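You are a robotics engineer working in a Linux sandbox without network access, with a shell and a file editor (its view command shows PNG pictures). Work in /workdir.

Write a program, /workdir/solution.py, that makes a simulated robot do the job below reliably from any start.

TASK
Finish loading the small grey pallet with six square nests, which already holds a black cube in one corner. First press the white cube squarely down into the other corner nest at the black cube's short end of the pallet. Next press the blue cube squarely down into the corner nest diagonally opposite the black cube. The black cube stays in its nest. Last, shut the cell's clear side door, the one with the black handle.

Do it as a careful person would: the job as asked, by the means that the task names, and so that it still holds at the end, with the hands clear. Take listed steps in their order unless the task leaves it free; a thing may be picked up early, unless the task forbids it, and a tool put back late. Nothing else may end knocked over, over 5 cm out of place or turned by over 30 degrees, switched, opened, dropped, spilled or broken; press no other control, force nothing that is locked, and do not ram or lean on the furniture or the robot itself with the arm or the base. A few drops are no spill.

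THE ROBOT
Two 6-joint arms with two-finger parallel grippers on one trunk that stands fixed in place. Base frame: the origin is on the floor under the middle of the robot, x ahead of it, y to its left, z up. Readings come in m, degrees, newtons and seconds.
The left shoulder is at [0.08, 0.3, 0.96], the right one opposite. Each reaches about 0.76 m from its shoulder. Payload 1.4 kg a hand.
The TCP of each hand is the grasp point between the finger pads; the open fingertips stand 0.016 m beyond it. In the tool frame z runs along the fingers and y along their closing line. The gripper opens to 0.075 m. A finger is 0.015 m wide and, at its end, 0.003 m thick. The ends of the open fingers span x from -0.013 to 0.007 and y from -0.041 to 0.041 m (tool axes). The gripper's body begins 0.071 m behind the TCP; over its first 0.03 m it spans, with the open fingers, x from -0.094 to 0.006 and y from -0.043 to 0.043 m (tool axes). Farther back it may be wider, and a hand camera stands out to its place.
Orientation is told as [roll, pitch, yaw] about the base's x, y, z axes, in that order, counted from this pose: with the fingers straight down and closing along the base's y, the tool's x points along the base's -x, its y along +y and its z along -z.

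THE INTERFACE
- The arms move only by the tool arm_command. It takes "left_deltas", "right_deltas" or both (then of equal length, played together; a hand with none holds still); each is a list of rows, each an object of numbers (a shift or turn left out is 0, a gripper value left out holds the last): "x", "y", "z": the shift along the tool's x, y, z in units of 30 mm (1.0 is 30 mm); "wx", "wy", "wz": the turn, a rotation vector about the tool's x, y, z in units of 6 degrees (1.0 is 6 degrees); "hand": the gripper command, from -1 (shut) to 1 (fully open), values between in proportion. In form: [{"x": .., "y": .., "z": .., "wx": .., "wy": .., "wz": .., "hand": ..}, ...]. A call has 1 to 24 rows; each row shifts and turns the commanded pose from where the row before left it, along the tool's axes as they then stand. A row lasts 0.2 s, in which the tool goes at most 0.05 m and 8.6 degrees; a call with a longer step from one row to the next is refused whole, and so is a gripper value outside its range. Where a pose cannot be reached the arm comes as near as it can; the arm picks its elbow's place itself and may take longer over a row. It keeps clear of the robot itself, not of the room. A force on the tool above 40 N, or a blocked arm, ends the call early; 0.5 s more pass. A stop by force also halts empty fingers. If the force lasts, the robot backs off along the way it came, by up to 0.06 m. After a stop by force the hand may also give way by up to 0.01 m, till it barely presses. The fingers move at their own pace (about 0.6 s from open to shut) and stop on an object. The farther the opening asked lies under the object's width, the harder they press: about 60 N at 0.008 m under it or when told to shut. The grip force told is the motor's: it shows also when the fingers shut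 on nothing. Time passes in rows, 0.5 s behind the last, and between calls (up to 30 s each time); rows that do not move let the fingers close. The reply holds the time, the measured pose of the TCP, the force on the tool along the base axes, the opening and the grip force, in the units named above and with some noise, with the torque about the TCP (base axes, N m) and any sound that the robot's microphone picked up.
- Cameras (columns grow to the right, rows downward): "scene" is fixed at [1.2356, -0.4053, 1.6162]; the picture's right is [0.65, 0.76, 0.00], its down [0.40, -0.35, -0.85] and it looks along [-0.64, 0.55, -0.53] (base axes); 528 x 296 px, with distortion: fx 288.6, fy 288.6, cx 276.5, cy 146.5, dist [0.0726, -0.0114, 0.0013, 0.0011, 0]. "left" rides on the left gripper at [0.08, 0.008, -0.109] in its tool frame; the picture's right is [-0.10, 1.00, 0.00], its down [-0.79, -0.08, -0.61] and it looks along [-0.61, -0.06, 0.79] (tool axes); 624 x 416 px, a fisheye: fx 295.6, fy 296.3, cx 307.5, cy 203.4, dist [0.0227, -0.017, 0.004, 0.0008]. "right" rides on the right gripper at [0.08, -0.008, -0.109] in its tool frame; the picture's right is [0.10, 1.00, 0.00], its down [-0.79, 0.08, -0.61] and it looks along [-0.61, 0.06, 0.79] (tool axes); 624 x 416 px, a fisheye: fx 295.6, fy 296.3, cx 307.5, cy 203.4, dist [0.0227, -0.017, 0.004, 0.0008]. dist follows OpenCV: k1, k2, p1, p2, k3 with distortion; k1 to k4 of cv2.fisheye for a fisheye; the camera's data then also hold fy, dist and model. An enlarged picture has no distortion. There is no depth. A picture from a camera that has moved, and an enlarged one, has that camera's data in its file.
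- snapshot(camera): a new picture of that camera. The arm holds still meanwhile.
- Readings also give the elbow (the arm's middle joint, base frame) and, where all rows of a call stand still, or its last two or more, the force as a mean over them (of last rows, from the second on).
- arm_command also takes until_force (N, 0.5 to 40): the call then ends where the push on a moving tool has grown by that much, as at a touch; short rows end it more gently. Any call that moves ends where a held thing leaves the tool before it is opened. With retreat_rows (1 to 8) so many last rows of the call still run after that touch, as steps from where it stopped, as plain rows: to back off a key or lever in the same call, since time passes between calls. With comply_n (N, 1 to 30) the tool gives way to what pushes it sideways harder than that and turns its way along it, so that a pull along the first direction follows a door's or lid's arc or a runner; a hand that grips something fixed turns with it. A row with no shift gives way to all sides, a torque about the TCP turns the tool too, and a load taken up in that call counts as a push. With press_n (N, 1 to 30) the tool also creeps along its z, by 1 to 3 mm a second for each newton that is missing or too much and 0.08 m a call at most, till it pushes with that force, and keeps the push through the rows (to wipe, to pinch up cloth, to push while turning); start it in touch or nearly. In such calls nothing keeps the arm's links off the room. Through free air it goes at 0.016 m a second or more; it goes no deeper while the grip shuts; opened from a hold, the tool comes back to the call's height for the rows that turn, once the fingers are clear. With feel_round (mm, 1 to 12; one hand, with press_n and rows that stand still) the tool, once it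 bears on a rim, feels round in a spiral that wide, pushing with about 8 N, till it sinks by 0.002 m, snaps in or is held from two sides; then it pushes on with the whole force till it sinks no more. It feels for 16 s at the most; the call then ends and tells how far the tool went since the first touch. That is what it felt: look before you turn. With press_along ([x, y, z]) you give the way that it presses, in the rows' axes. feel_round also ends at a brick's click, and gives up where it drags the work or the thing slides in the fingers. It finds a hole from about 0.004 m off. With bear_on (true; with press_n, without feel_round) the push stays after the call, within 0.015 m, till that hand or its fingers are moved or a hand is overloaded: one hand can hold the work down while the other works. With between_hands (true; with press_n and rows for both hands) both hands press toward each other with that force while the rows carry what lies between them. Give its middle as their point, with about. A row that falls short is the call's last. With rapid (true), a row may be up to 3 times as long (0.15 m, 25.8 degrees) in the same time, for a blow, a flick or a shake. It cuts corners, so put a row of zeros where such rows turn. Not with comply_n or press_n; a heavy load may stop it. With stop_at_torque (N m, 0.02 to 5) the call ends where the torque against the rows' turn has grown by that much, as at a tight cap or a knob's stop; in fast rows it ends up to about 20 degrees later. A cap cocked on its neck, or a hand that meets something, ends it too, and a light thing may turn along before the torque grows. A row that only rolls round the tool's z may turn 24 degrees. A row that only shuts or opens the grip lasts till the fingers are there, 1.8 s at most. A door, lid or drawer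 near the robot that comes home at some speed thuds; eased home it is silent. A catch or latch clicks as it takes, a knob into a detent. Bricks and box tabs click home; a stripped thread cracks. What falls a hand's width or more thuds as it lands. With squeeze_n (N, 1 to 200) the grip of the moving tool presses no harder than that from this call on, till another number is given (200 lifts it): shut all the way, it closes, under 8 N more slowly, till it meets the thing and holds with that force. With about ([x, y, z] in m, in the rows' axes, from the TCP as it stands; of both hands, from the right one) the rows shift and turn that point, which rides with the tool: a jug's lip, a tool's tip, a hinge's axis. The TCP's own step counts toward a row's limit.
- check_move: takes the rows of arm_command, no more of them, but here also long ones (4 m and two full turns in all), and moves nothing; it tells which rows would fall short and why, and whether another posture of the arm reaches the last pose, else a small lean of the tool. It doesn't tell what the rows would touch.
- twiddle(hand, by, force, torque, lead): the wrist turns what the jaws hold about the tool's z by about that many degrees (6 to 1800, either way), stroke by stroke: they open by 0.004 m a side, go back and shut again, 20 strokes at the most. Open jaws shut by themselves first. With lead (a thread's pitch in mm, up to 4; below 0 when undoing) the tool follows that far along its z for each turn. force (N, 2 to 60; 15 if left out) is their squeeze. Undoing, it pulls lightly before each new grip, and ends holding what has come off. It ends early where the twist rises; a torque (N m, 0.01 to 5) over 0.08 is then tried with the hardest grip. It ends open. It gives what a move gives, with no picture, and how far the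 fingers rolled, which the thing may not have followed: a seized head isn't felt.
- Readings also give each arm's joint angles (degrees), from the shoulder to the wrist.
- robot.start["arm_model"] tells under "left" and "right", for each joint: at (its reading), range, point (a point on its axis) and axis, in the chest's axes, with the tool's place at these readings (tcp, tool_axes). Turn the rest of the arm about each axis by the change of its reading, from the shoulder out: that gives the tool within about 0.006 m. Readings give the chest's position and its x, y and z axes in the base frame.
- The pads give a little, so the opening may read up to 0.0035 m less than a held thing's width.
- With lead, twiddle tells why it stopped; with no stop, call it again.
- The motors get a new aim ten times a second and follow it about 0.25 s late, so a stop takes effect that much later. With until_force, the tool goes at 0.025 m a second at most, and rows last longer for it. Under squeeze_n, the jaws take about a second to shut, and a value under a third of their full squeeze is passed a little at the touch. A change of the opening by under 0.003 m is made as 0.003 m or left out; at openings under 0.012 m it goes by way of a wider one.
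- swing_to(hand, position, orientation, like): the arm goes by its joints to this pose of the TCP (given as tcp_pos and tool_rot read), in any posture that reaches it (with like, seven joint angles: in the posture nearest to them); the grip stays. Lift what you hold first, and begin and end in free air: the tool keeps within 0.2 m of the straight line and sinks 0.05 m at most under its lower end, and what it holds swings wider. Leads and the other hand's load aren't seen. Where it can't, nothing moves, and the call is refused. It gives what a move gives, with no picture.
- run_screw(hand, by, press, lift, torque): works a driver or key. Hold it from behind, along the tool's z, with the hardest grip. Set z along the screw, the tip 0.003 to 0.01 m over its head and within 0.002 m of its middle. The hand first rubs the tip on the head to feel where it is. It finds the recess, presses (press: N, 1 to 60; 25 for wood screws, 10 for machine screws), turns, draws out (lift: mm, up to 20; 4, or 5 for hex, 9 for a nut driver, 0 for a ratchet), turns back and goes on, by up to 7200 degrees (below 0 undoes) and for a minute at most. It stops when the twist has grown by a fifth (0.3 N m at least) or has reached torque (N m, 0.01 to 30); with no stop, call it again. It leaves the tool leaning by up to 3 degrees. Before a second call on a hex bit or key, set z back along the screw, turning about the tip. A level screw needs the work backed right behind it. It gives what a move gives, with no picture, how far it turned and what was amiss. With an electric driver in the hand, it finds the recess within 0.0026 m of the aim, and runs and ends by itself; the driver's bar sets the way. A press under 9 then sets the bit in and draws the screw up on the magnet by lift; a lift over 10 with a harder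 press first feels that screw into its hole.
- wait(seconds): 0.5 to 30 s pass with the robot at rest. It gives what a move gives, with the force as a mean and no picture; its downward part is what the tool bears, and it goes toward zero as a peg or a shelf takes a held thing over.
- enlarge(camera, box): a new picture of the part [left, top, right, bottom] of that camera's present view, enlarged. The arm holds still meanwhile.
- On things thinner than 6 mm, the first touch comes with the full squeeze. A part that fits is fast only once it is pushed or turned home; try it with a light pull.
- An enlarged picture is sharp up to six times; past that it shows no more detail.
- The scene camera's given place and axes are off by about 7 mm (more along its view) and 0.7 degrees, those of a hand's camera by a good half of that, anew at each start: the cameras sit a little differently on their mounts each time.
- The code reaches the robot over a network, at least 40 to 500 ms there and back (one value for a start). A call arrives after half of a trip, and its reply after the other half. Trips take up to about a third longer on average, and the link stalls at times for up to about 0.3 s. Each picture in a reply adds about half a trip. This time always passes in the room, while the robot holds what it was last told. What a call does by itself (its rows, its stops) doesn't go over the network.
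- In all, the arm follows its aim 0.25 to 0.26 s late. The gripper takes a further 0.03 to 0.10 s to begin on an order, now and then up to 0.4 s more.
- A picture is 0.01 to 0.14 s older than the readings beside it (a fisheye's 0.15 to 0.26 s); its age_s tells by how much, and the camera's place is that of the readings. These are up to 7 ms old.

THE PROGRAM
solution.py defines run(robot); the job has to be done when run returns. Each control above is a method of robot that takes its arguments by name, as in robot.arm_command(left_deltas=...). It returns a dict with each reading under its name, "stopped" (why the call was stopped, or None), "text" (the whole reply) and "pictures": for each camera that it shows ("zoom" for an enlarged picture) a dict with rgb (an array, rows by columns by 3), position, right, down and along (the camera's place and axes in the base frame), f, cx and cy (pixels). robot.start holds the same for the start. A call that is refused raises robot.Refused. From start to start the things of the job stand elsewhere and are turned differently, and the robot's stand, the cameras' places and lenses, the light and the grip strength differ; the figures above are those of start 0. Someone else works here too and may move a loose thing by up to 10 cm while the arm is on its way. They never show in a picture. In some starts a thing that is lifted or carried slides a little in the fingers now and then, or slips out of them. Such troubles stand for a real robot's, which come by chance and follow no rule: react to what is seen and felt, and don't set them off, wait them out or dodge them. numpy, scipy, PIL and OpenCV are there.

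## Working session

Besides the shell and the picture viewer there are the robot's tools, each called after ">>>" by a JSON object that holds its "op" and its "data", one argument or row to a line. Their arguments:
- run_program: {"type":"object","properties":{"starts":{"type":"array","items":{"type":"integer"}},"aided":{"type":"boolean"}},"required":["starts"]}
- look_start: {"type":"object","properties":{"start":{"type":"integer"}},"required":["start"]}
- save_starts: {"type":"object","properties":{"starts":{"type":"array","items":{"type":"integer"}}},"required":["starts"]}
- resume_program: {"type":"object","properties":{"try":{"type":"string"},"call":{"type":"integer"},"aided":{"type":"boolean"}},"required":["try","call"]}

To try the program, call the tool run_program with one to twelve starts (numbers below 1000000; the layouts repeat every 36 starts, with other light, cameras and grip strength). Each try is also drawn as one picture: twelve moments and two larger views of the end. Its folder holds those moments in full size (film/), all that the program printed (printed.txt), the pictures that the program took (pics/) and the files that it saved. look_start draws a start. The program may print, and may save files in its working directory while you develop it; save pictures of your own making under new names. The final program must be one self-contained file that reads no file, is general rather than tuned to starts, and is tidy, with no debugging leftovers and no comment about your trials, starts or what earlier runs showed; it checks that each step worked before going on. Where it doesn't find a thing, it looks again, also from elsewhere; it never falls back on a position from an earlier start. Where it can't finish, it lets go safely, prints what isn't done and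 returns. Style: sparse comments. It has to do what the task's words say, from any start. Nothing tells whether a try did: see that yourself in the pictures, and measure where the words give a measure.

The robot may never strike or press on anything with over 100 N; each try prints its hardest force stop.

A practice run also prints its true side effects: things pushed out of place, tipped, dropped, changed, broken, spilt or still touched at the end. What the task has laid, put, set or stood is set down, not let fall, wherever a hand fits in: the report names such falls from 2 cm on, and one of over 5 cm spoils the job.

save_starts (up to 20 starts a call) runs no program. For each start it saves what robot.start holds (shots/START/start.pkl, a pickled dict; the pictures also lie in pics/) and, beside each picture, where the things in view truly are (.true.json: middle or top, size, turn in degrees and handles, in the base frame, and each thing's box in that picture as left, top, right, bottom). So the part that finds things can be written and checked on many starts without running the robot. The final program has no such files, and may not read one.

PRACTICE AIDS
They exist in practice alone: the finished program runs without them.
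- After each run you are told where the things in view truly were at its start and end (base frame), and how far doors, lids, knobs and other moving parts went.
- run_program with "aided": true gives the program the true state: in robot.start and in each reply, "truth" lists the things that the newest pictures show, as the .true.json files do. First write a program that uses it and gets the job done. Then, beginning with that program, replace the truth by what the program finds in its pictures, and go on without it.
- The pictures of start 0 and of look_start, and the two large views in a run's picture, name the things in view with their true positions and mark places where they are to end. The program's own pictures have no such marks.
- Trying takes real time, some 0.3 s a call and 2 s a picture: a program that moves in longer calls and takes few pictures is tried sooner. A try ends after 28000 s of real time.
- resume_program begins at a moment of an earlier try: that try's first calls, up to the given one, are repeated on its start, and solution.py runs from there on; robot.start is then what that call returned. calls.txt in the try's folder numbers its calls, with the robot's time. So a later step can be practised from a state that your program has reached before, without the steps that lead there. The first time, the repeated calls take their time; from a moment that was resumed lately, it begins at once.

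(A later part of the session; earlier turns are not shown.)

```bash
cd /workdir && cat src/e_world.py
```

```text
# ---------------------------------------------------------------- keeping track of the things

LEVEL, UPRIGHT = np.array([1.0, 1.0, 0.0]), EZ


class World:
    """Where the things are. The pallet is the landmark by which the hands find their own place."""

    def __init__(self, robot):
        self.robot = robot
        self.pallet, self.cell, self.door = Pallet(), Cell(), None
        self.cubes = {name: Cube(name) for name in ('white', 'blue', 'black')}
        self.corners, self.seated, self.homes = {}, set(), []

    def known(self):
        things = [self.pallet, self.cell, self.door, *self.cubes.values()]
        return [t for t in things if t is not None and t.pose is not None]

    def boxes(self, without=()):
        return [box for thing in self.known() if thing not in without for box in thing.boxes()]

    def seat(self, cube):
        return self.pallet.seat(self.corners[cube.name])

    def pallet_set(self):
        return [self.pallet] + [self.cubes[name] for name in sorted(self.seated)]

    def put_pallet(self, pose):
        if self.pallet.pose is not None:
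            pose = flat(pose.p, self.pallet.pose.yaw + wrap(pose.yaw - self.pallet.pose.yaw, 180))
        for name in self.seated:
            self.cubes[name].pose = pose @ self.pallet.pose.inverse() @ self.cubes[name].pose
        self.pallet.pose = pose

    def note_home(self):
        """Keeps the places where the pallet may have been put by someone else."""
        self.homes = [home for home in self.homes if home.apart(self.pallet.pose)[0] < 0.05] + [self.pallet.pose]

    def search_pallet(self, view, middle, radius, height_doubt=0.0):
        """The pallet's pose, up to half a turn, or None."""
        trial, found = Pallet(), []
        grain = np.clip(1 / view.scale(middle), 0.0015, 0.0025)
        for pose in search_plane(view, Pallet.rims(6), middle, radius, np.arange(0, 180, 4.0), grain, 8):
            trial.pose = pose
            freedom = Freedom(trial, (0.005, 0.005, height_doubt), 3 * UPRIGHT)
            found.append((fit(view, [trial], [freedom], 0.004 * view.scale(pose.p))[0], trial.pose))
        share, pose = max(found, key=lambda f: f[0])
        note('search pallet', np.round([f[0] for f in found], 2), mm(pose.p), pose.yaw)  #dev
        return flat((*pose.p[:2], TABLE), pose.yaw) if share > 0.6 else None

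    def spot_pallet(self):
        """Looks for the pallet with the scene camera; tells whether it was found."""
        view = View(self.robot.snapshot(camera='scene')['pictures']['scene'])
        middle, tried = np.array([0.62, -0.05, TABLE]), []
        for guess in search_plane(view, Pallet.rims(6), middle, 0.42, np.arange(0, 180, 4.0), 0.0025, 20):
            if len(tried) < 5 and all(np.linalg.norm(guess.p - p) > 0.06 for p in tried):
                tried.append(guess.p)
                pose = self.search_pallet(View(enlarge(self.robot, 'scene', view, guess.p, 0.13)), guess.p, 0.15, 0.004)
                if pose is not None:
                    self.put_pallet(pose)
                    self.note_home()
                    return True
        return False

    def follow_pallet(self, view):
        """Finds the pallet anew, first near where it should be."""
        trial, scale = Pallet(self.pallet.pose), view.scale(self.pallet.pose.p)
        others = [thing for thing in self.known() if thing is not self.pallet]
        freedom = Freedom(trial, (0.005, 0.005, 0.001), 5 * UPRIGHT)
        snap_to(view, [trial], freedom, 0.008 * scale, max(1, round(0.0012 * scale)), others=others)
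        share = fit(view, [trial], [freedom], 0.004 * scale, others)[0]
        note('follow pallet %.2f' % share, mm(trial.pose.p - self.pallet.pose.p), trial.pose.yaw - self.pallet.pose.yaw)  #dev
        if share > 0.7:
            pose = flat((*trial.pose.p[:2], TABLE), trial.pose.yaw)
        else:
            pose = self.search_pallet(view, self.pallet.pose.p, 0.22, 0.002)
        if pose is not None:
            self.put_pallet(pose)
        return pose is not None

    def lock(self, arm, view):
        """Learns from the pallet in this view where the hand truly is. None if the pallet isn't in view."""
        things, others = self.pallet_set(), self.known()
        if len(seen_edges(view, self.pallet, others).point) < Pallet.enough:
            return None
        start, (shift, spin), scale = view.pose, arm.spread(), view.scale(self.pallet.pose.p)
        freedom = Freedom(view, shift, spin, arm.pose.p)
        steps = np.arange(-2, 3) if spin > 2 else np.arange(-1, 2)
        span = 3 * shift * scale + 2.5 * np.radians(spin) * view.data['f']
        snap_to(view, things, freedom, span, max(1, round(0.0012 * scale)), 0.75 * spin * steps,
                1 + 4 * shift * steps, others)
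        share = fit(view, things, [freedom], max(3.0, 0.003 * scale), others)[0]
        true = view.pose @ arm.eye.inverse()
        distance, angle = true.apart(arm.pose)
        note('  lock %.2f' % share, 'd', mm(true.p - arm.pose.p), deg(true.R @ arm.pose.R.T), 'spread', mm(shift), round(spin, 1))  #dev
        if share < 0.55 or distance > 0.004 + 3 * shift or angle > 1 + 3 * spin:
            view.pose = start
            return False
        arm.learn(true)
        return True

    def look(self, arm):
        """A view from the hand, and whether it is tied to the pallet. Follows the pallet if that was moved."""
        view = arm.view_of(arm.picture())
        if self.pallet.pose is None:
            pose = self.search_pallet(view, arm.pose.p * LEVEL + TABLE * EZ, 0.35, 0.01)
            if pose is None:
                return view, None
            self.put_pallet(pose)
            self.note_home()
        if arm.load:
            arm.load.follow(arm)
        locked = self.lock(arm, view)
        if locked is False and (arm.learnt_at is not None or not self.corners) and self.follow_pallet(view):
            self.note_home()
            locked = self.lock(arm, view)
        if arm.load:
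            arm.load.follow(arm)
        return view, locked

    def find_black(self, view):
        """Finds the black cube's corner, and from it the corners of the other two."""
        found = []
        for corner in itertools.product((1, -1), repeat=2):
            cube = Cube('black', self.pallet.seat(corner))
            share = fit(view, [cube], [Freedom(cube, 0.001 * LEVEL, 2 * UPRIGHT)], 2, [self.pallet])[0]
            found.append((share * cube.has_colour(view, [self.pallet]), corner, cube))
        share, (end, side), cube = max(found, key=lambda f: f[0])
        note('black', np.round([f[0] for f in found], 2))  #dev
        if share > 0.45:
            self.cubes['black'].pose = cube.pose
            self.corners = {'black': (end, side), 'white': (end, -side), 'blue': (-end, -side)}
            self.seated.add('black')

    def find_cell(self, view):
        found, trial, yaws = [], Cell(), np.arange(-60, 61, 2.0) + wrap(self.pallet.pose.yaw + 45, 90) - 45
        for pose in search_plane(view, Cell.outline(), self.pallet.pose.p, 0.42, yaws, 0.003, 5):
            trial.pose = pose
            freedom = Freedom(trial, 0.004 * LEVEL, 1.5 * UPRIGHT)
            found.append((fit(view, [trial], [freedom], 5, self.pallet_set())[0], trial.pose))
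        share, pose = max(found, key=lambda f: f[0])
        note('cell', np.round([f[0] for f in found], 2), mm(pose.p), pose.yaw)  #dev
        if share > 0.62:
            self.cell.pose = pose

    def find_door(self, view):
        """Finds the door by its black handle."""
        scores = []
        for angle in np.arange(-2, 45, 0.2):
            door = Door(self.cell, angle)
            edges, handle = seen_edges(view, door), view.colour(door.bar(9))
            if len(edges.point) >= Door.enough and handle is not None and handle.mean() < 0.35 * view.level:
                scores.append((agreement(view, *edges.in_picture(view), 2), angle))
        score, angle = max(scores, default=(0, 0))
        door = Door(self.cell, angle)
        found = score > 0.4 and fit(view, [door], [Freedom(door, 0.003, 2 * UPRIGHT)], 5)[0] > 0.5
        note('door', np.round([score, angle], 2), float(found), door.angle, view.colour(door.bar(9)), view.level)  #dev
        if found:
            self.door = door
        return found

    def fit_cube(self, view, cube, shift, spin, span=0.0, least=0.5):
        """Refines a cube's pose; keeps the old one if the cube isn't there."""
        start, scale, others = cube.pose, view.scale(cube.pose.p), self.known()
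        freedom = Freedom(cube, shift, spin)
        if span:
            snap_to(view, [cube], freedom, span * scale, max(1, round(0.0006 * scale)),
                    scales=1 + np.arange(-1, 2) * 4 * span, others=others)
        share = fit(view, [cube], [freedom], max(3.0, 0.002 * scale), others)[0]
        note('  fit', cube.name, '%.2f' % share, mm(cube.pose.p - start.p), deg(cube.pose.R @ start.R.T))  #dev
        if share < least:
            cube.pose = start
            return 0.0
        return share

    def search_cube(self, view, cube, middle, radius):
        """Finds a cube anywhere on the bench or the pallet."""
        start, found = cube.pose, []
        middle = np.array([*middle[:2], TABLE + CUBE / 2])
        for pose in search_plane(view, cube.top(), middle, radius, np.arange(0, 90, 10.0), 0.0012, 8):
            cube.pose = pose
            on_pallet = self.pallet.boxes()[0].distance(pose.p) < 0.035
            tilt = 8 if on_pallet else 0.5
            share = self.fit_cube(view, cube, (0.006, 0.006, 0.006 if on_pallet else 0.002), (tilt, tilt, 8))
            apart = all(np.linalg.norm(cube.pose.p - other.pose.p) > 0.015 for other in self.pallet_set()[1:]
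                        if other is not cube)
            found.append((share and share * apart * cube.has_colour(view, self.known()), cube.pose))
        share, pose = max(found, key=lambda f: f[0])
        cube.pose = pose if share > 0.55 else start
        return share > 0.55

    def take_stock(self, view):
        """Finds what is still missing in a view that is tied to the pallet; tells whether the cell is known."""
        if not self.corners:
            self.find_black(view)
        self.find_cell(view)
        for cube in self.cubes.values() if self.corners else ():
            if cube.name in self.seated and self.fit_cube(view, cube, 0.0006 * LEVEL, 2 * UPRIGHT):
                continue
            if self.search_cube(view, cube, self.pallet.pose.p, 0.3):
                self.settle(cube)
            elif cube.name in self.seated:
                self.seated.remove(cube.name)
                cube.pose = None
        return bool(self.corners) and self.cell.pose is not None

    def on_pallet(self, cube):
        return self.pallet.boxes()[0].distance(cube.pose.p) < CUBE * 0.7

    def settle(self, cube):
        """Notes whether a cube just seen is home, and stands it level if it is on the bench."""
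        self.seated.discard(cube.name)
        if not self.on_pallet(cube):
            cube.pose = flat((*cube.pose.p[:2], TABLE + CUBE / 2), cube.pose.yaw)
            return
        miss = self.seat(cube).inverse() @ cube.pose
        note('  seat', cube.name, mm(miss.p), deg(miss.R))  #dev
        if np.abs(miss.p).max() < 0.0028 and miss.R[2, 2] > np.cos(np.radians(6)):
            cube.pose = self.seat(cube) @ flat(np.clip(miss.p, -0.0012, 0.0012) * LEVEL, miss.yaw)
            self.seated.add(cube.name)

    def measure(self, arm, cube, closely=True):
        """Updates a standing cube from the hand's view; away from the pallet, the cube is the hand's landmark."""
        view, locked = self.look(arm)
        known, shift = cube.pose, arm.spread()[0]
        height, tilt = (0.003, 5) if self.on_pallet(cube) else (0.001 if locked else shift, 0.5)
        doubt = (0.004, 0.004, height), (tilt, tilt, 5)
        if not self.fit_cube(view, cube, *doubt, span=0.005 + 2 * shift, least=0.5 if self.on_pallet(cube) else 0.38):
            self.seated.discard(cube.name)
            if not self.search_cube(view, cube, cube.pose.p, 0.14):
                cube.pose = None
                raise Trouble('the %s cube is not where it was' % cube.name)
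        if closely:
            self.fit_cube(arm.close_up(view, cube.pose.p, 0.03), cube, *doubt)
        seen = cube.pose
        if not (locked or self.on_pallet(cube)) and seen.apart(known)[0] < 0.003 + 2 * shift:
            cube.pose = Pose(known.p, seen.R)
        self.settle(cube)
        if not locked:
            arm.learn(arm.pose.shifted(cube.pose.p - seen.p))

    def measure_load(self, arm, closely=False):
        """Sees how the held cube sits in the fingers; tells whether the view is tied to the pallet."""
        arm.check_load()
        view, locked = self.look(arm)
        cube = arm.load.cube
        bores = Bores(cube.name, cube.pose)
        share = fit(view, [bores], [Freedom(bores, 0.0006, 0)], 3)[0]
        note('  bores %.2f' % share, mm(bores.pose.p - cube.pose.p))  #dev
        if closely or share < 0.7 or bores.pose.apart(cube.pose)[0] > 0.0005:
            self.fit_load(arm, arm.close_up(view, cube.pose.p, 0.04))
        return locked

    def fit_load(self, arm, view):
        """Finds the held cube anew. It is taken to have tipped only where that fits much better."""
        cube, found = arm.load.cube, []
        held = cube.pose
        for tip in (0, -9, 9, -18, 18, -28, 28):
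            cube.pose = Pose(held.p, rot(arm.pose.R[:, 1], tip) @ held.R)
            tilt = 3 if tip else 0.7
            share = self.fit_cube(view, cube, 0.003, (tilt, tilt, 2), span=0.009, least=0.55)
            found.append((share and share - 0.1 * bool(tip) - 0.004 * abs(tip), cube.pose))
            if found[0][0] > 0.8:
                break
        share, cube.pose = max(found, key=lambda f: f[0])
        if not share:
            raise Trouble('the %s cube is not seen in the fingers' % cube.name)
        arm.load.grip = cube.pose.inverse() @ arm.pose


class Load:
    """A cube in a hand: grip is the hand's pose as seen from the cube, whose x axis points away from the hand."""

    def __init__(self, cube, arm):
        hand = cube.pose.inverse() @ arm.pose
        across = unit(hand.R[:, 1] * LEVEL)
        self.cube, self.origin = cube, cube.pose @ flat(across * (across @ hand.p), heading(across) - 90)
        self.grip = self.origin.inverse() @ arm.pose
        self.follow(arm)

    def follow(self, arm):
        self.cube.pose = arm.pose @ self.grip.inverse()
```

```bash
cd /workdir && cat src/f_plan.py; cat dev/hooks.py dev/build.py
```

```text
# ---------------------------------------------------------------- planning

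@functools.lru_cache(maxsize=None)
def hand_spheres(opening):
    """Spheres (x, y, z, radius) that fill the hand, in the tool's axes."""
    spheres = []
    for z in (0.0155, 0.011, 0.006, 0, -0.006, -0.012, -0.02, -0.028, -0.037, -0.046, -0.055, -0.064):
        back, thickness = (np.interp(-z, -Fingers.sections[:, 0], Fingers.sections[:, i]) for i in (1, 2))
        across = np.linspace(back, Fingers.face, 3 + int(-back / 0.012))
        spheres += [(x, side * (opening / 2 + y), z, max(0.0, -0.06 * z))
                    for x in across for y in (0, thickness) for side in (1, -1)]
    spheres += [(x, y, z, 0.018) for x in (-0.08, -0.056, -0.032, -0.008)
                for y in (-0.03, -0.01, 0.01, 0.03) for z in (-0.076, -0.094)]
    spheres += [(-0.044, 0, z, 0.045) for z in (-0.125, -0.15, -0.175)]
    spheres += [(x, 0, -0.112, 0.008) for x in (0.005, 0.02, 0.035, 0.05, 0.065)]
    return np.array(spheres)


def clearances(arm, q, opening, boxes, grip=None):
    """The distance from the arm, with the cube that it holds by this grip, to each box."""
    hand, spheres = arm.true(q), hand_spheres(round(opening, 3))
    elbow, wrist, neck = arm.links(q + arm.error[:6])[1:] + arm.error[6:]
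    points = [hand(spheres[:, :3]), [hand(arm.mount.p)], np.linspace(elbow, wrist, 6), np.linspace(wrist, neck, 3)]
    radii = [spheres[:, 3], [0.0165], np.full(6, 0.05), np.full(3, 0.055)]
    if grip is not None:
        points.append((hand @ grip.inverse())(CUBE_SKIN))
        radii.append(np.zeros(len(CUBE_SKIN)))
    points, radii = np.vstack(points), np.concatenate(radii)
    return np.array([(box.distance(points) - radii).min() for box in boxes])


def ease(arm, pose, opening, boxes, leeway=0.0):
    """From 0, barely possible, to 2, with room and reach to spare; below 0 if the hand can't be there."""
    q, above = arm.joints(pose), arm.joints(pose.shifted(0.02 * EZ))
    if q is None or above is None:
        return -9.0
    room = (clearances(arm, q, opening, boxes).min() - 0.0015 + leeway) / 0.005
    reach = (arm.spare_reach(above) - 0.005 + leeway) / 0.03
    return min(room, reach, 1) + (min(room, 1) + min(reach, 1)) / 2 if min(room, reach) >= 0 else -9.0


def stand_off(arm, grasp, opening, boxes):
    """A place above and behind a grasp from which to take a closer look."""
    back = -unit(grasp.R[:, 2] * LEVEL)
    poses = [arm.raised(grasp.shifted(0.028 * rot(EZ, veer) @ back), 0.045) for veer in (0, 30, -30, 60, -60)]
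    return max(poses, key=lambda pose: min(clearances(arm, arm.needs(pose), opening, boxes).min(), 0.015))


def route(arm, goal, boxes, margin=0.009):
    """Poses that lead to the goal clear of the boxes, keeping a held cube as low as may be."""
    start, opening, grip = arm.pose, arm.width, arm.load.grip if arm.load else None
    at_start = clearances(arm, arm.q, opening, boxes, grip)
    at_goal = clearances(arm, arm.needs(goal), opening, boxes, grip)

    def slack(poses):
        stops, worst = [arm.q] + [arm.joints(p) for p in poses], 1.0
        if any(q is None for q in stops):
            return -1.0
        for a, b in zip(stops, stops[1:]):
            distance, angle = arm.true(a).apart(arm.true(b))
            for q in np.linspace(a, b, 2 + int(distance / 0.008 + angle / 4))[1:]:
                gone, left = (0.15 * np.linalg.norm((arm.true(q).p - end.p)[:2]) for end in (start, goal))
                need = np.minimum(margin, np.minimum(at_start + gone, at_goal + left) - 0.001)
                worst = min(worst, (clearances(arm, q, opening, boxes, grip) - need).min())
                if worst < -0.004:
                    return worst
        return worst

    ways = itertools.product((0.048, 0.057, 0.072, 0.11, 0.17), (0, 0.03, 0.06, 0.11), (0, 0.03, 0.06, 0.11))
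    best = -0.004, None
    for height, first, last in sorted(ways, key=lambda w: w[0] * (8 if grip else 1) + w[1] + w[2]):
        rise, fall = (max(0.0, float(TABLE + height - end.p[2])) for end in (start, goal))
        poses = [arm.raised(start, rise)] * (rise > 0.002) + [arm.raised(start, rise, first)] * (first > 0)
        poses += [arm.raised(goal, fall, last)] * (last > 0) + [arm.raised(goal, fall)] * (fall > 0.002) + [goal]
        best = max(best, (slack(poses), poses), key=lambda b: b[0])
        if best[0] >= 0:
            break
    note('route', mm(best[0]), (height, first, last))  #dev
    if best[1] is None:
        raise Trouble('there is no free way for the %s arm' % arm.side)
    return best[1]


# grip and grasp are the hand's pose as seen from the cube: once it is held, and as it stands before
Plan = collections.namedtuple('Plan', 'merit arm grip target grasp opening', defaults=(None, None))
SET_FREE = 0.035
SKEWS = (0, -12, 12, -24, 24, -35, 35)
# for the right hand: how far short of the pallet, height over the shoulder, veer and lean
LOOKOUTS = ((0.13, 0.09, 8, 32), (0.13, 0.13, 25, 40), (0.15, 0.09, -15, 40), (0.2, 0.07, 5, 20), (0.16, 0.11, 12, 28))


def best_of(plans):
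    return max(filter(None, plans), key=lambda plan: plan.merit, default=None)


def grips(loose=False):
    """Ways to hold a cube from its -x side, with their merit. Loose ones will only do to fetch it."""
    for lean, past_middle in itertools.product((24, 30, 36, 41, 45, 48, 51, 53, 55, 57, 59),
                                               (0.007, 0.003, -0.001) + (-0.005,) * loose):
        tips = hand_axes(0, lean) @ [Fingers.face, 0, Fingers.tip]
        place = [past_middle - Fingers.tip * np.sin(np.radians(lean)), 0, -0.002 - tips[2]]
        yield -((lean - 41) / 22) ** 2 - 60 * (0.007 - past_middle), Pose(place, hand_axes(0, lean))


def with_grasp(plan, pose, boxes, skews=SKEWS):
    """The plan with the easiest way to get its grip on a cube at this pose; closing fingers turn a cube square."""
    arm, best = plan.arm, plan._replace(merit=-np.inf)
    outward, tips = heading(pose.p - arm.base), plan.grip([0, 0, Fingers.tip])[0]
    for skew, quarter in itertools.product(skews, range(0, 360, 90)):
        if abs(wrap(pose.yaw + quarter + skew - outward)) > 80:
            continue
        grasp = flat((0, 0, 0), quarter + skew) @ plan.grip
        width = (CUBE - 2 * BEVEL) * np.abs(grasp.R[:, 1]).sum() + 2 * BEVEL
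        for spare, cost in ((0.021, 0), (0.011, 0.3), (0.006, 0.8)):
            merit = plan.merit - cost - abs(skew) * (0.02 + 3 * (0.007 - tips))
            if merit + 2 > best.merit:
                there = ease(arm, pose @ grasp, width + spare, boxes)
                if there >= 0 and merit + there > best.merit:
                    best = plan._replace(merit=merit + there, grasp=grasp, opening=width + spare)
    return best


def takings(plans, pose, boxes, skews=SKEWS):
    """Those of the plans that can be begun on a cube at this pose, best first."""
    plans = [with_grasp(plan, pose, boxes, skews) for plan in plans]
    return sorted((plan for plan in plans if plan.grasp), key=lambda plan: -plan.merit)


def placings(arm, seat, boxes):
    """The ways to hold a cube in this seat, best first."""
    plans = []
    for (merit, grip), quarter in itertools.product(grips(), range(0, 360, 90)):
        target = seat @ flat((0, 0, 0), quarter)
        there = ease(arm, target @ grip, SET_FREE, boxes)
        if there >= 0:
            plans.append(Plan(merit + there, arm, grip, target))
    return sorted(plans, key=lambda plan: -plan.merit)


def free_spots(world, cube):
    """Places on the bench where the cube can stand well apart from all else, nearest first."""
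    boxes = [box for thing in world.known() if thing not in (cube, world.cell) for box in thing.boxes()]
    spots = [world.cell.pose([x, y, CUBE / 2]) for x in np.arange(0.02, 0.45, 0.025) for y in np.arange(-0.23, -0.06, 0.025)]
    spots = [p for p in spots if min(box.distance(p) for box in boxes) > 0.04]
    return sorted(spots, key=lambda p: np.linalg.norm(p - cube.pose.p))


def resting_place(world, arm):
    """Where the held cube can be set down."""
    load, boxes = arm.load, world.boxes([arm.load.cube])
    places = (flat(spot, load.cube.pose.yaw) for spot in free_spots(world, load.cube))
    return next((place for place in places if ease(arm, place @ load.grip, 0.05, boxes) > 0.3), load.origin)


def plan_fetch(world, arms, cube, options):
    """A move of the cube to a place from which one of these placings can be made, or None."""
    boxes, plans = world.boxes([cube]), []
    takes = takings([Plan(merit, arm, grip, None) for arm in arms for merit, grip in grips(True)], cube.pose, boxes)
    for take in takes[:3]:
        yaw = heading((cube.pose @ take.grasp).R[:, 1]) - 90
        for spot, turned in itertools.product(free_spots(world, cube)[:60:2], (0, -15, 15, -30, 30, -45, 45)):
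            target = flat(spot, yaw + turned)
            if ease(take.arm, target @ take.grip, take.opening, boxes) > 0.6:
                cost = 3 + 3 * np.linalg.norm(spot - cube.pose.p) + abs(turned) / 150
                plans += [take._replace(merit=take.merit + onward.merit - cost, target=target)
                          for onward in takings(options[:2], target, boxes, (0,))]
        if plans:
            return best_of(plans)
    return None


def hook(pose, azimuth, lean, roll):
    """The hand's pose with the back of a shut finger on the far top edge of a cube at this pose."""
    axes, outward, overhang = hand_axes(azimuth, lean, roll), rot(EZ, azimuth)[:, 0], 0.007
    far = ((pose(CUBE_FOOT) - pose.p) @ outward).max() + overhang
    height = CUBE / 2 - overhang * np.tan(np.radians(80 - lean))
    tip = [-0.001, -0.0028 * np.sign(axes[2, 1]), Fingers.tip]
    return Pose(pose.p + far * outward + height * EZ - axes @ tip, axes)


def plan_rake(world, arm, cube, options):
    """A slide of the cube toward the arm, to a place from which one of these placings can be made, or None."""
    start, boxes, plans = cube.pose, world.boxes([cube]), []
    others = world.boxes([cube, world.cell]) + world.cell.screens()

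    def room(pose):
        return min(box.distance(pose(CUBE_SKIN)).min() for box in others)

    for veer in (0, -12, 12, -24, 24, -36, 36):
        azimuth = heading(start.p - arm.base) + veer
        hooks = [hook(start, azimuth, lean, roll) for lean in (56, 61, 65) for roll in (90, -90)]
        merits = [ease(arm, hand, 0, boxes) for hand in hooks]
        for way in np.arange(0.01, 0.09, 0.01):
            slide = -way * rot(EZ, azimuth)[:, 0]
            target = start.shifted(slide)
            merits = [m if m < 0 else min(m, ease(arm, hand.shifted(slide), 0, boxes)) for m, hand in zip(merits, hooks)]
            if max(merits) < 0 or room(target) < min(0.008, room(start)) or world.cell.margin(target.p) < 0.028:
                break
            grasp = start.inverse() @ hooks[int(np.argmax(merits))]
            cost = 0.4 + 5 * way + abs(veer) / 100 + 0.6 * (2 - max(merits))
            plans += [Plan(onward.merit - cost, arm, None, target, grasp, 0)
                      for onward in takings(options[:8], target, boxes, SKEWS[:3])[:1]]
    return best_of(plans)


def plan_draw(world, arm, cube):
    """Where to slide the pallet, by the cube held in it, if that makes this cube's nest much easier to reach."""
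    now, plans = world.pallet.pose, []
    hand, handle = now.inverse() @ arm.pose, arm.load.cube
    loose = [c.pose.p for c in world.cubes.values() if c.pose and c.name not in world.seated and c is not handle]

    def merit(pose):
        world.put_pallet(pose)
        boxes = world.boxes([cube, handle, world.pallet])
        options = placings(arm, world.seat(cube), boxes)
        there, room = ease(arm, pose @ hand, SET_FREE, boxes, 0.003), world.pallet.boxes()[0].distance
        clear = all(room(p) > 0.026 for p in loose)
        world.put_pallet(now)
        return options[0].merit + 0.2 * there if options and there >= 0 and clear else -9.0

    as_it_is = merit(now)
    if as_it_is > 1.3:
        return None
    for way, turned, veer in itertools.product((0.014, 0.022, 0.030, 0.036), (0, -10, 10, -20, 20), (0, -35, 35)):
        pose = flat(now.p + way * rot(EZ, heading(arm.base - now.p) + veer)[:, 0], now.yaw + turned)
        if all(np.linalg.norm(pose(Pallet.nests) - home(Pallet.nests), axis=1).max() < 0.042
               and pose.apart(home)[1] < 22 for home in world.homes):
            plans.append((merit(pose) - 10 * way - abs(turned) / 100, pose))
    best, pose = max(plans, key=lambda p: p[0], default=(-9, None))
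    return pose if best > as_it_is + 0.2 else None


def door_lookouts(world, arm):
    """Poses from which the hand's camera has both the pallet and the door's handle in view, best first."""
    view, found = arm.view_of(arm.robot.start['pictures'][arm.side]), []
    view.hidden = cv2.dilate(view.hidden, np.ones((31, 31), np.uint8))
    doors = [world.door] if world.door else [Door(world.cell, angle) for angle in range(4, 25, 4)]
    boxes = world.boxes() + [box for door in doors for box in door.boxes()]
    handle = np.vstack([door.bar(5) for door in doors])
    pallet = world.pallet.pose(Pallet.rims(1).point)
    for swing, reach, height, veer, lean in itertools.product((-45, -30, -15, 0, 15), (0.24, 0.31, 0.38), (0.12, 0.2),
                                                              (0, -20, -40, -60), (35, 45, 55, 65)):
        pose = Pose(arm.base + rot(EZ, swing) @ [reach, 0, height], hand_axes(swing + veer, lean))
        q, view.pose = arm.joints(pose), pose @ arm.eye
        if q is not None and np.all((q > arm.LOW + 8) & (q < arm.HIGH - 8)):
            shown = unhidden(view, pallet, doors + [world.cell], 35).mean() + unhidden(view, handle, [], 35).mean()
            steep = unit(view.pose.p - world.pallet.pose.p)[2]
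            if shown > 1.2 and clearances(arm, q, OPEN, boxes).min() > 0.045:
                found.append((3 * shown + steep - np.linalg.norm(view.pose.p - world.pallet.pose.p), pose))
    chosen = []
    for _, pose in sorted(found, key=lambda f: -f[0]):
        if len(chosen) < 5 and all(pose.apart(other)[0] > 0.06 for other in chosen):
            chosen.append(pose)
    return chosen


def plan_push(world, arm):
    """The hand's pose, as seen from the door, in which shut fingers can push it all the way."""
    fixed, plans = world.boxes([world.door]), []
    for y, z, azimuth, lean in itertools.product((-0.70, -0.66, -0.62), (0.11, 0.15, 0.19), (0, 15, 30), (65, 75, 85)):
        axes = hand_axes(azimuth, lean)
        push = Pose(np.array([-0.007, y, z]) - 0.016 * axes[:, 2], axes)
        doors = [Door(world.cell, angle) for angle in np.linspace(max(world.door.angle, 0) + 3, -2.5, 5)]
        worst = min(ease(arm, door.pose @ push.shifted(0.01 * way * EX), 0, fixed + door.boxes()[1:])
                    for door in doors for way in (-2, 0))
        plans.append((worst - azimuth / 100 - 3 * y - abs(lean - 80) / 100, worst, push))
    _, worst, push = max(plans, key=lambda p: p[0])
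    if worst < 0:
        raise Trouble('the door is out of reach')
    return push
import pickle,traceback,time
np.set_printoptions(precision=4,suppress=True,linewidth=200)
LOG=[]; NOTES=[]; STATE={}
def note(*a):
    NOTES.append(' '.join(str(np.round(x,4)) if isinstance(x,(float,np.floating)) else str(x) for x in a))
def mm(v): return np.round(np.asarray(v)*1e3,1)
def deg(R): return np.round(np.degrees(rotvec(R)),1)
class Proxy:
    def __init__(s,r): s._r=r; s.start=r.start; s.Refused=r.Refused; s.n=0; s.truth=r.start.get('truth')
    def __getattr__(s,k):
        f=getattr(s._r,k)
        def g(**kw):
            s.n+=1; r=f(**kw); STATE['n']=s.n
            if r.get('truth'): s.truth=r['truth']
            if k in('snapshot','enlarge'): note('  [%d]'%s.n,k,kw['camera']); STATE['pics']=STATE.get('pics',0)+1
            if r.get('stopped') or 'sound' in r.get('text','').lower() or 'heard' in r.get('text','').lower(): note('  [%d] !!'%s.n,r.get('stopped'),[l for l in r['text'].split('\n') if not any(w in l for w in ('tcp_pos','tool_rot','_wrist','gripper_w','finger_f','joint ang','elbow','chest','time_s'))])
            return r
        return g
def logged(run):
    def inner(robot):
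        _wrap()
        try: run(Proxy(robot))
        except Exception: note(traceback.format_exc()); print(traceback.format_exc()[-600:])
        open('notes.txt','w').write('\n'.join(NOTES)+'\n')
        pickle.dump(REC,open('rec.pkl','wb'))
        pickle.dump([(s,a,q,{k:v for k,v in r.items() if k not in('pictures','truth')},o) for s,a,q,r,o in LOG],open('log.pkl','wb'))
    return inner
REC=[]
def _state(world): return {k:(None if t is None or t.pose is None else (t.pose.p,t.pose.R)) for k,t in dict(world.cubes,pallet=world.pallet,cell=world.cell,door=world.door).items()}
def _wrap():
    vo=Arm.view_of
    def view_of(self,picture):
        v=vo(self,picture); v.n=STATE.get('pics'); v.hand=(v.pose.inverse()@self.pose,self.width,self.side); return v
    Arm.view_of=view_of
    def rec(name):
        f=getattr(World,name)
        def g(self,*a,**k):
            view=[x for x in a if isinstance(x,View)][0]; before=_state(self); vp=(view.pose.p,view.pose.R); r=f(self,*a,**k)
            if hasattr(view,'n'): REC.append(dict(f=name,n=view.n,cube=[x.name for x in a if isinstance(x,Cube)],hand=(view.hand[0].p,view.hand[0].R)+view.hand[1:],vp0=vp,vp=(view.pose.p,view.pose.R),before=before,after=_state(self),seated=set(self.seated),corners=self.corners,r=r,args=[x for x in a if not isinstance(x,(View,Cube,Arm))],k=k))
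            return r
        setattr(World,name,g)
    for n in ('lock','fit_cube','find_black','find_cell','find_door'): rec(n)
import sys,glob,re
final='final' in sys.argv
extra=[a for a in sys.argv[1:] if a.endswith('.py')]
files=sorted(glob.glob('/workdir/src/[a-w]_*.py' if extra else '/workdir/src/*.py'))
s=''.join(open(f).read() for f in files)
if final: s=''.join(l for l in s.splitlines(True) if not l.rstrip().endswith('#dev'))
else: s+='\n\n'+open('/workdir/dev/hooks.py').read()+''.join('\n\n'+open(f).read() for f in extra)+'\n\nrun=logged(run)\n'
open('/workdir/solution.py','w').write(s); compile(s,'solution.py','exec'); print(len(s.splitlines()),'lines')
```

```bash
cd /workdir && python3 dev/build.py && cat dev/s.py
```

```text
1773 lines
import sys,re,glob
for run in sorted(sum([glob.glob('/workdir/runs/%s*'%a) for a in sys.argv[1:]],[])):
    out=[]; locks=[]
    for l in open(run+'/notes.txt'):
        l=re.sub(r'\s+',' ',l.strip()).replace('[ ','['); f=lambda: re.findall(r'-?\d+\.?\d*',l)
        if l.startswith('lock'): locks.append(float(f()[0]))
        if l.startswith('== plan'): out.append('\n  '+re.sub(r"array|[\(\)' ]|== plan|,None|right,",'',l.replace(', None','')))
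        elif l.startswith('take miss'): v=list(map(float,f()[:3])); out.append(' %.0f/%.0f'%((v[0]**2+v[1]**2)**.5,v[2]) if v[2]<33 else ''); e=f()[-1]
        elif l.startswith('width'): out.append(' e%s w%s |'%(e,f()[0]))
        elif l.startswith('miss'): out.append(' %s/%.0f'%(f()[3],float(f()[2]))); e=f()[-1]
        elif l.startswith('press'): out.append(' e'+e)
        elif l.startswith('raked'): out.append(' e%s raked(%s)'%(e,','.join(x[:4] for x in f())))
        elif l.startswith('draw'): out.append(' DRAW')
        elif l.startswith('follow'): out.append(' follow(%s)'%','.join(x[:5] for x in f()))
        elif l.startswith('bores') and (float(f()[0])<.7 or max(abs(float(x)) for x in f()[1:])>.45): out.append(' b')
        elif l.startswith('seat'): out.append(' S'+l[l.index('['):l.index(']')+1].replace(' ',','))
        elif l.startswith('TROUBLE'): out.append('\n  !!'+l[8:90]+' ')
        elif l.startswith('door'): out.append(' door(%s,%s)'%(f()[2][:4],f()[3][:5]))
        elif l.startswith('push'): push=' push%s/%s'%tuple(f()[:2]); out[-1:]=[push] if out[-1].startswith(' push') else [out[-1],push]
        elif 'heard' in l: out.append('<'+l[l.index('heard')+7:][:25].strip("']")+'>')
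        elif l.startswith('calibrate') and float(f()[0])<.8: out.append(l)
        elif 'Error' in l: out.append(l[:150])
    print(run.split('/')[-1],'locks',len(locks),sorted(locks)[:4],''.join(out))
```

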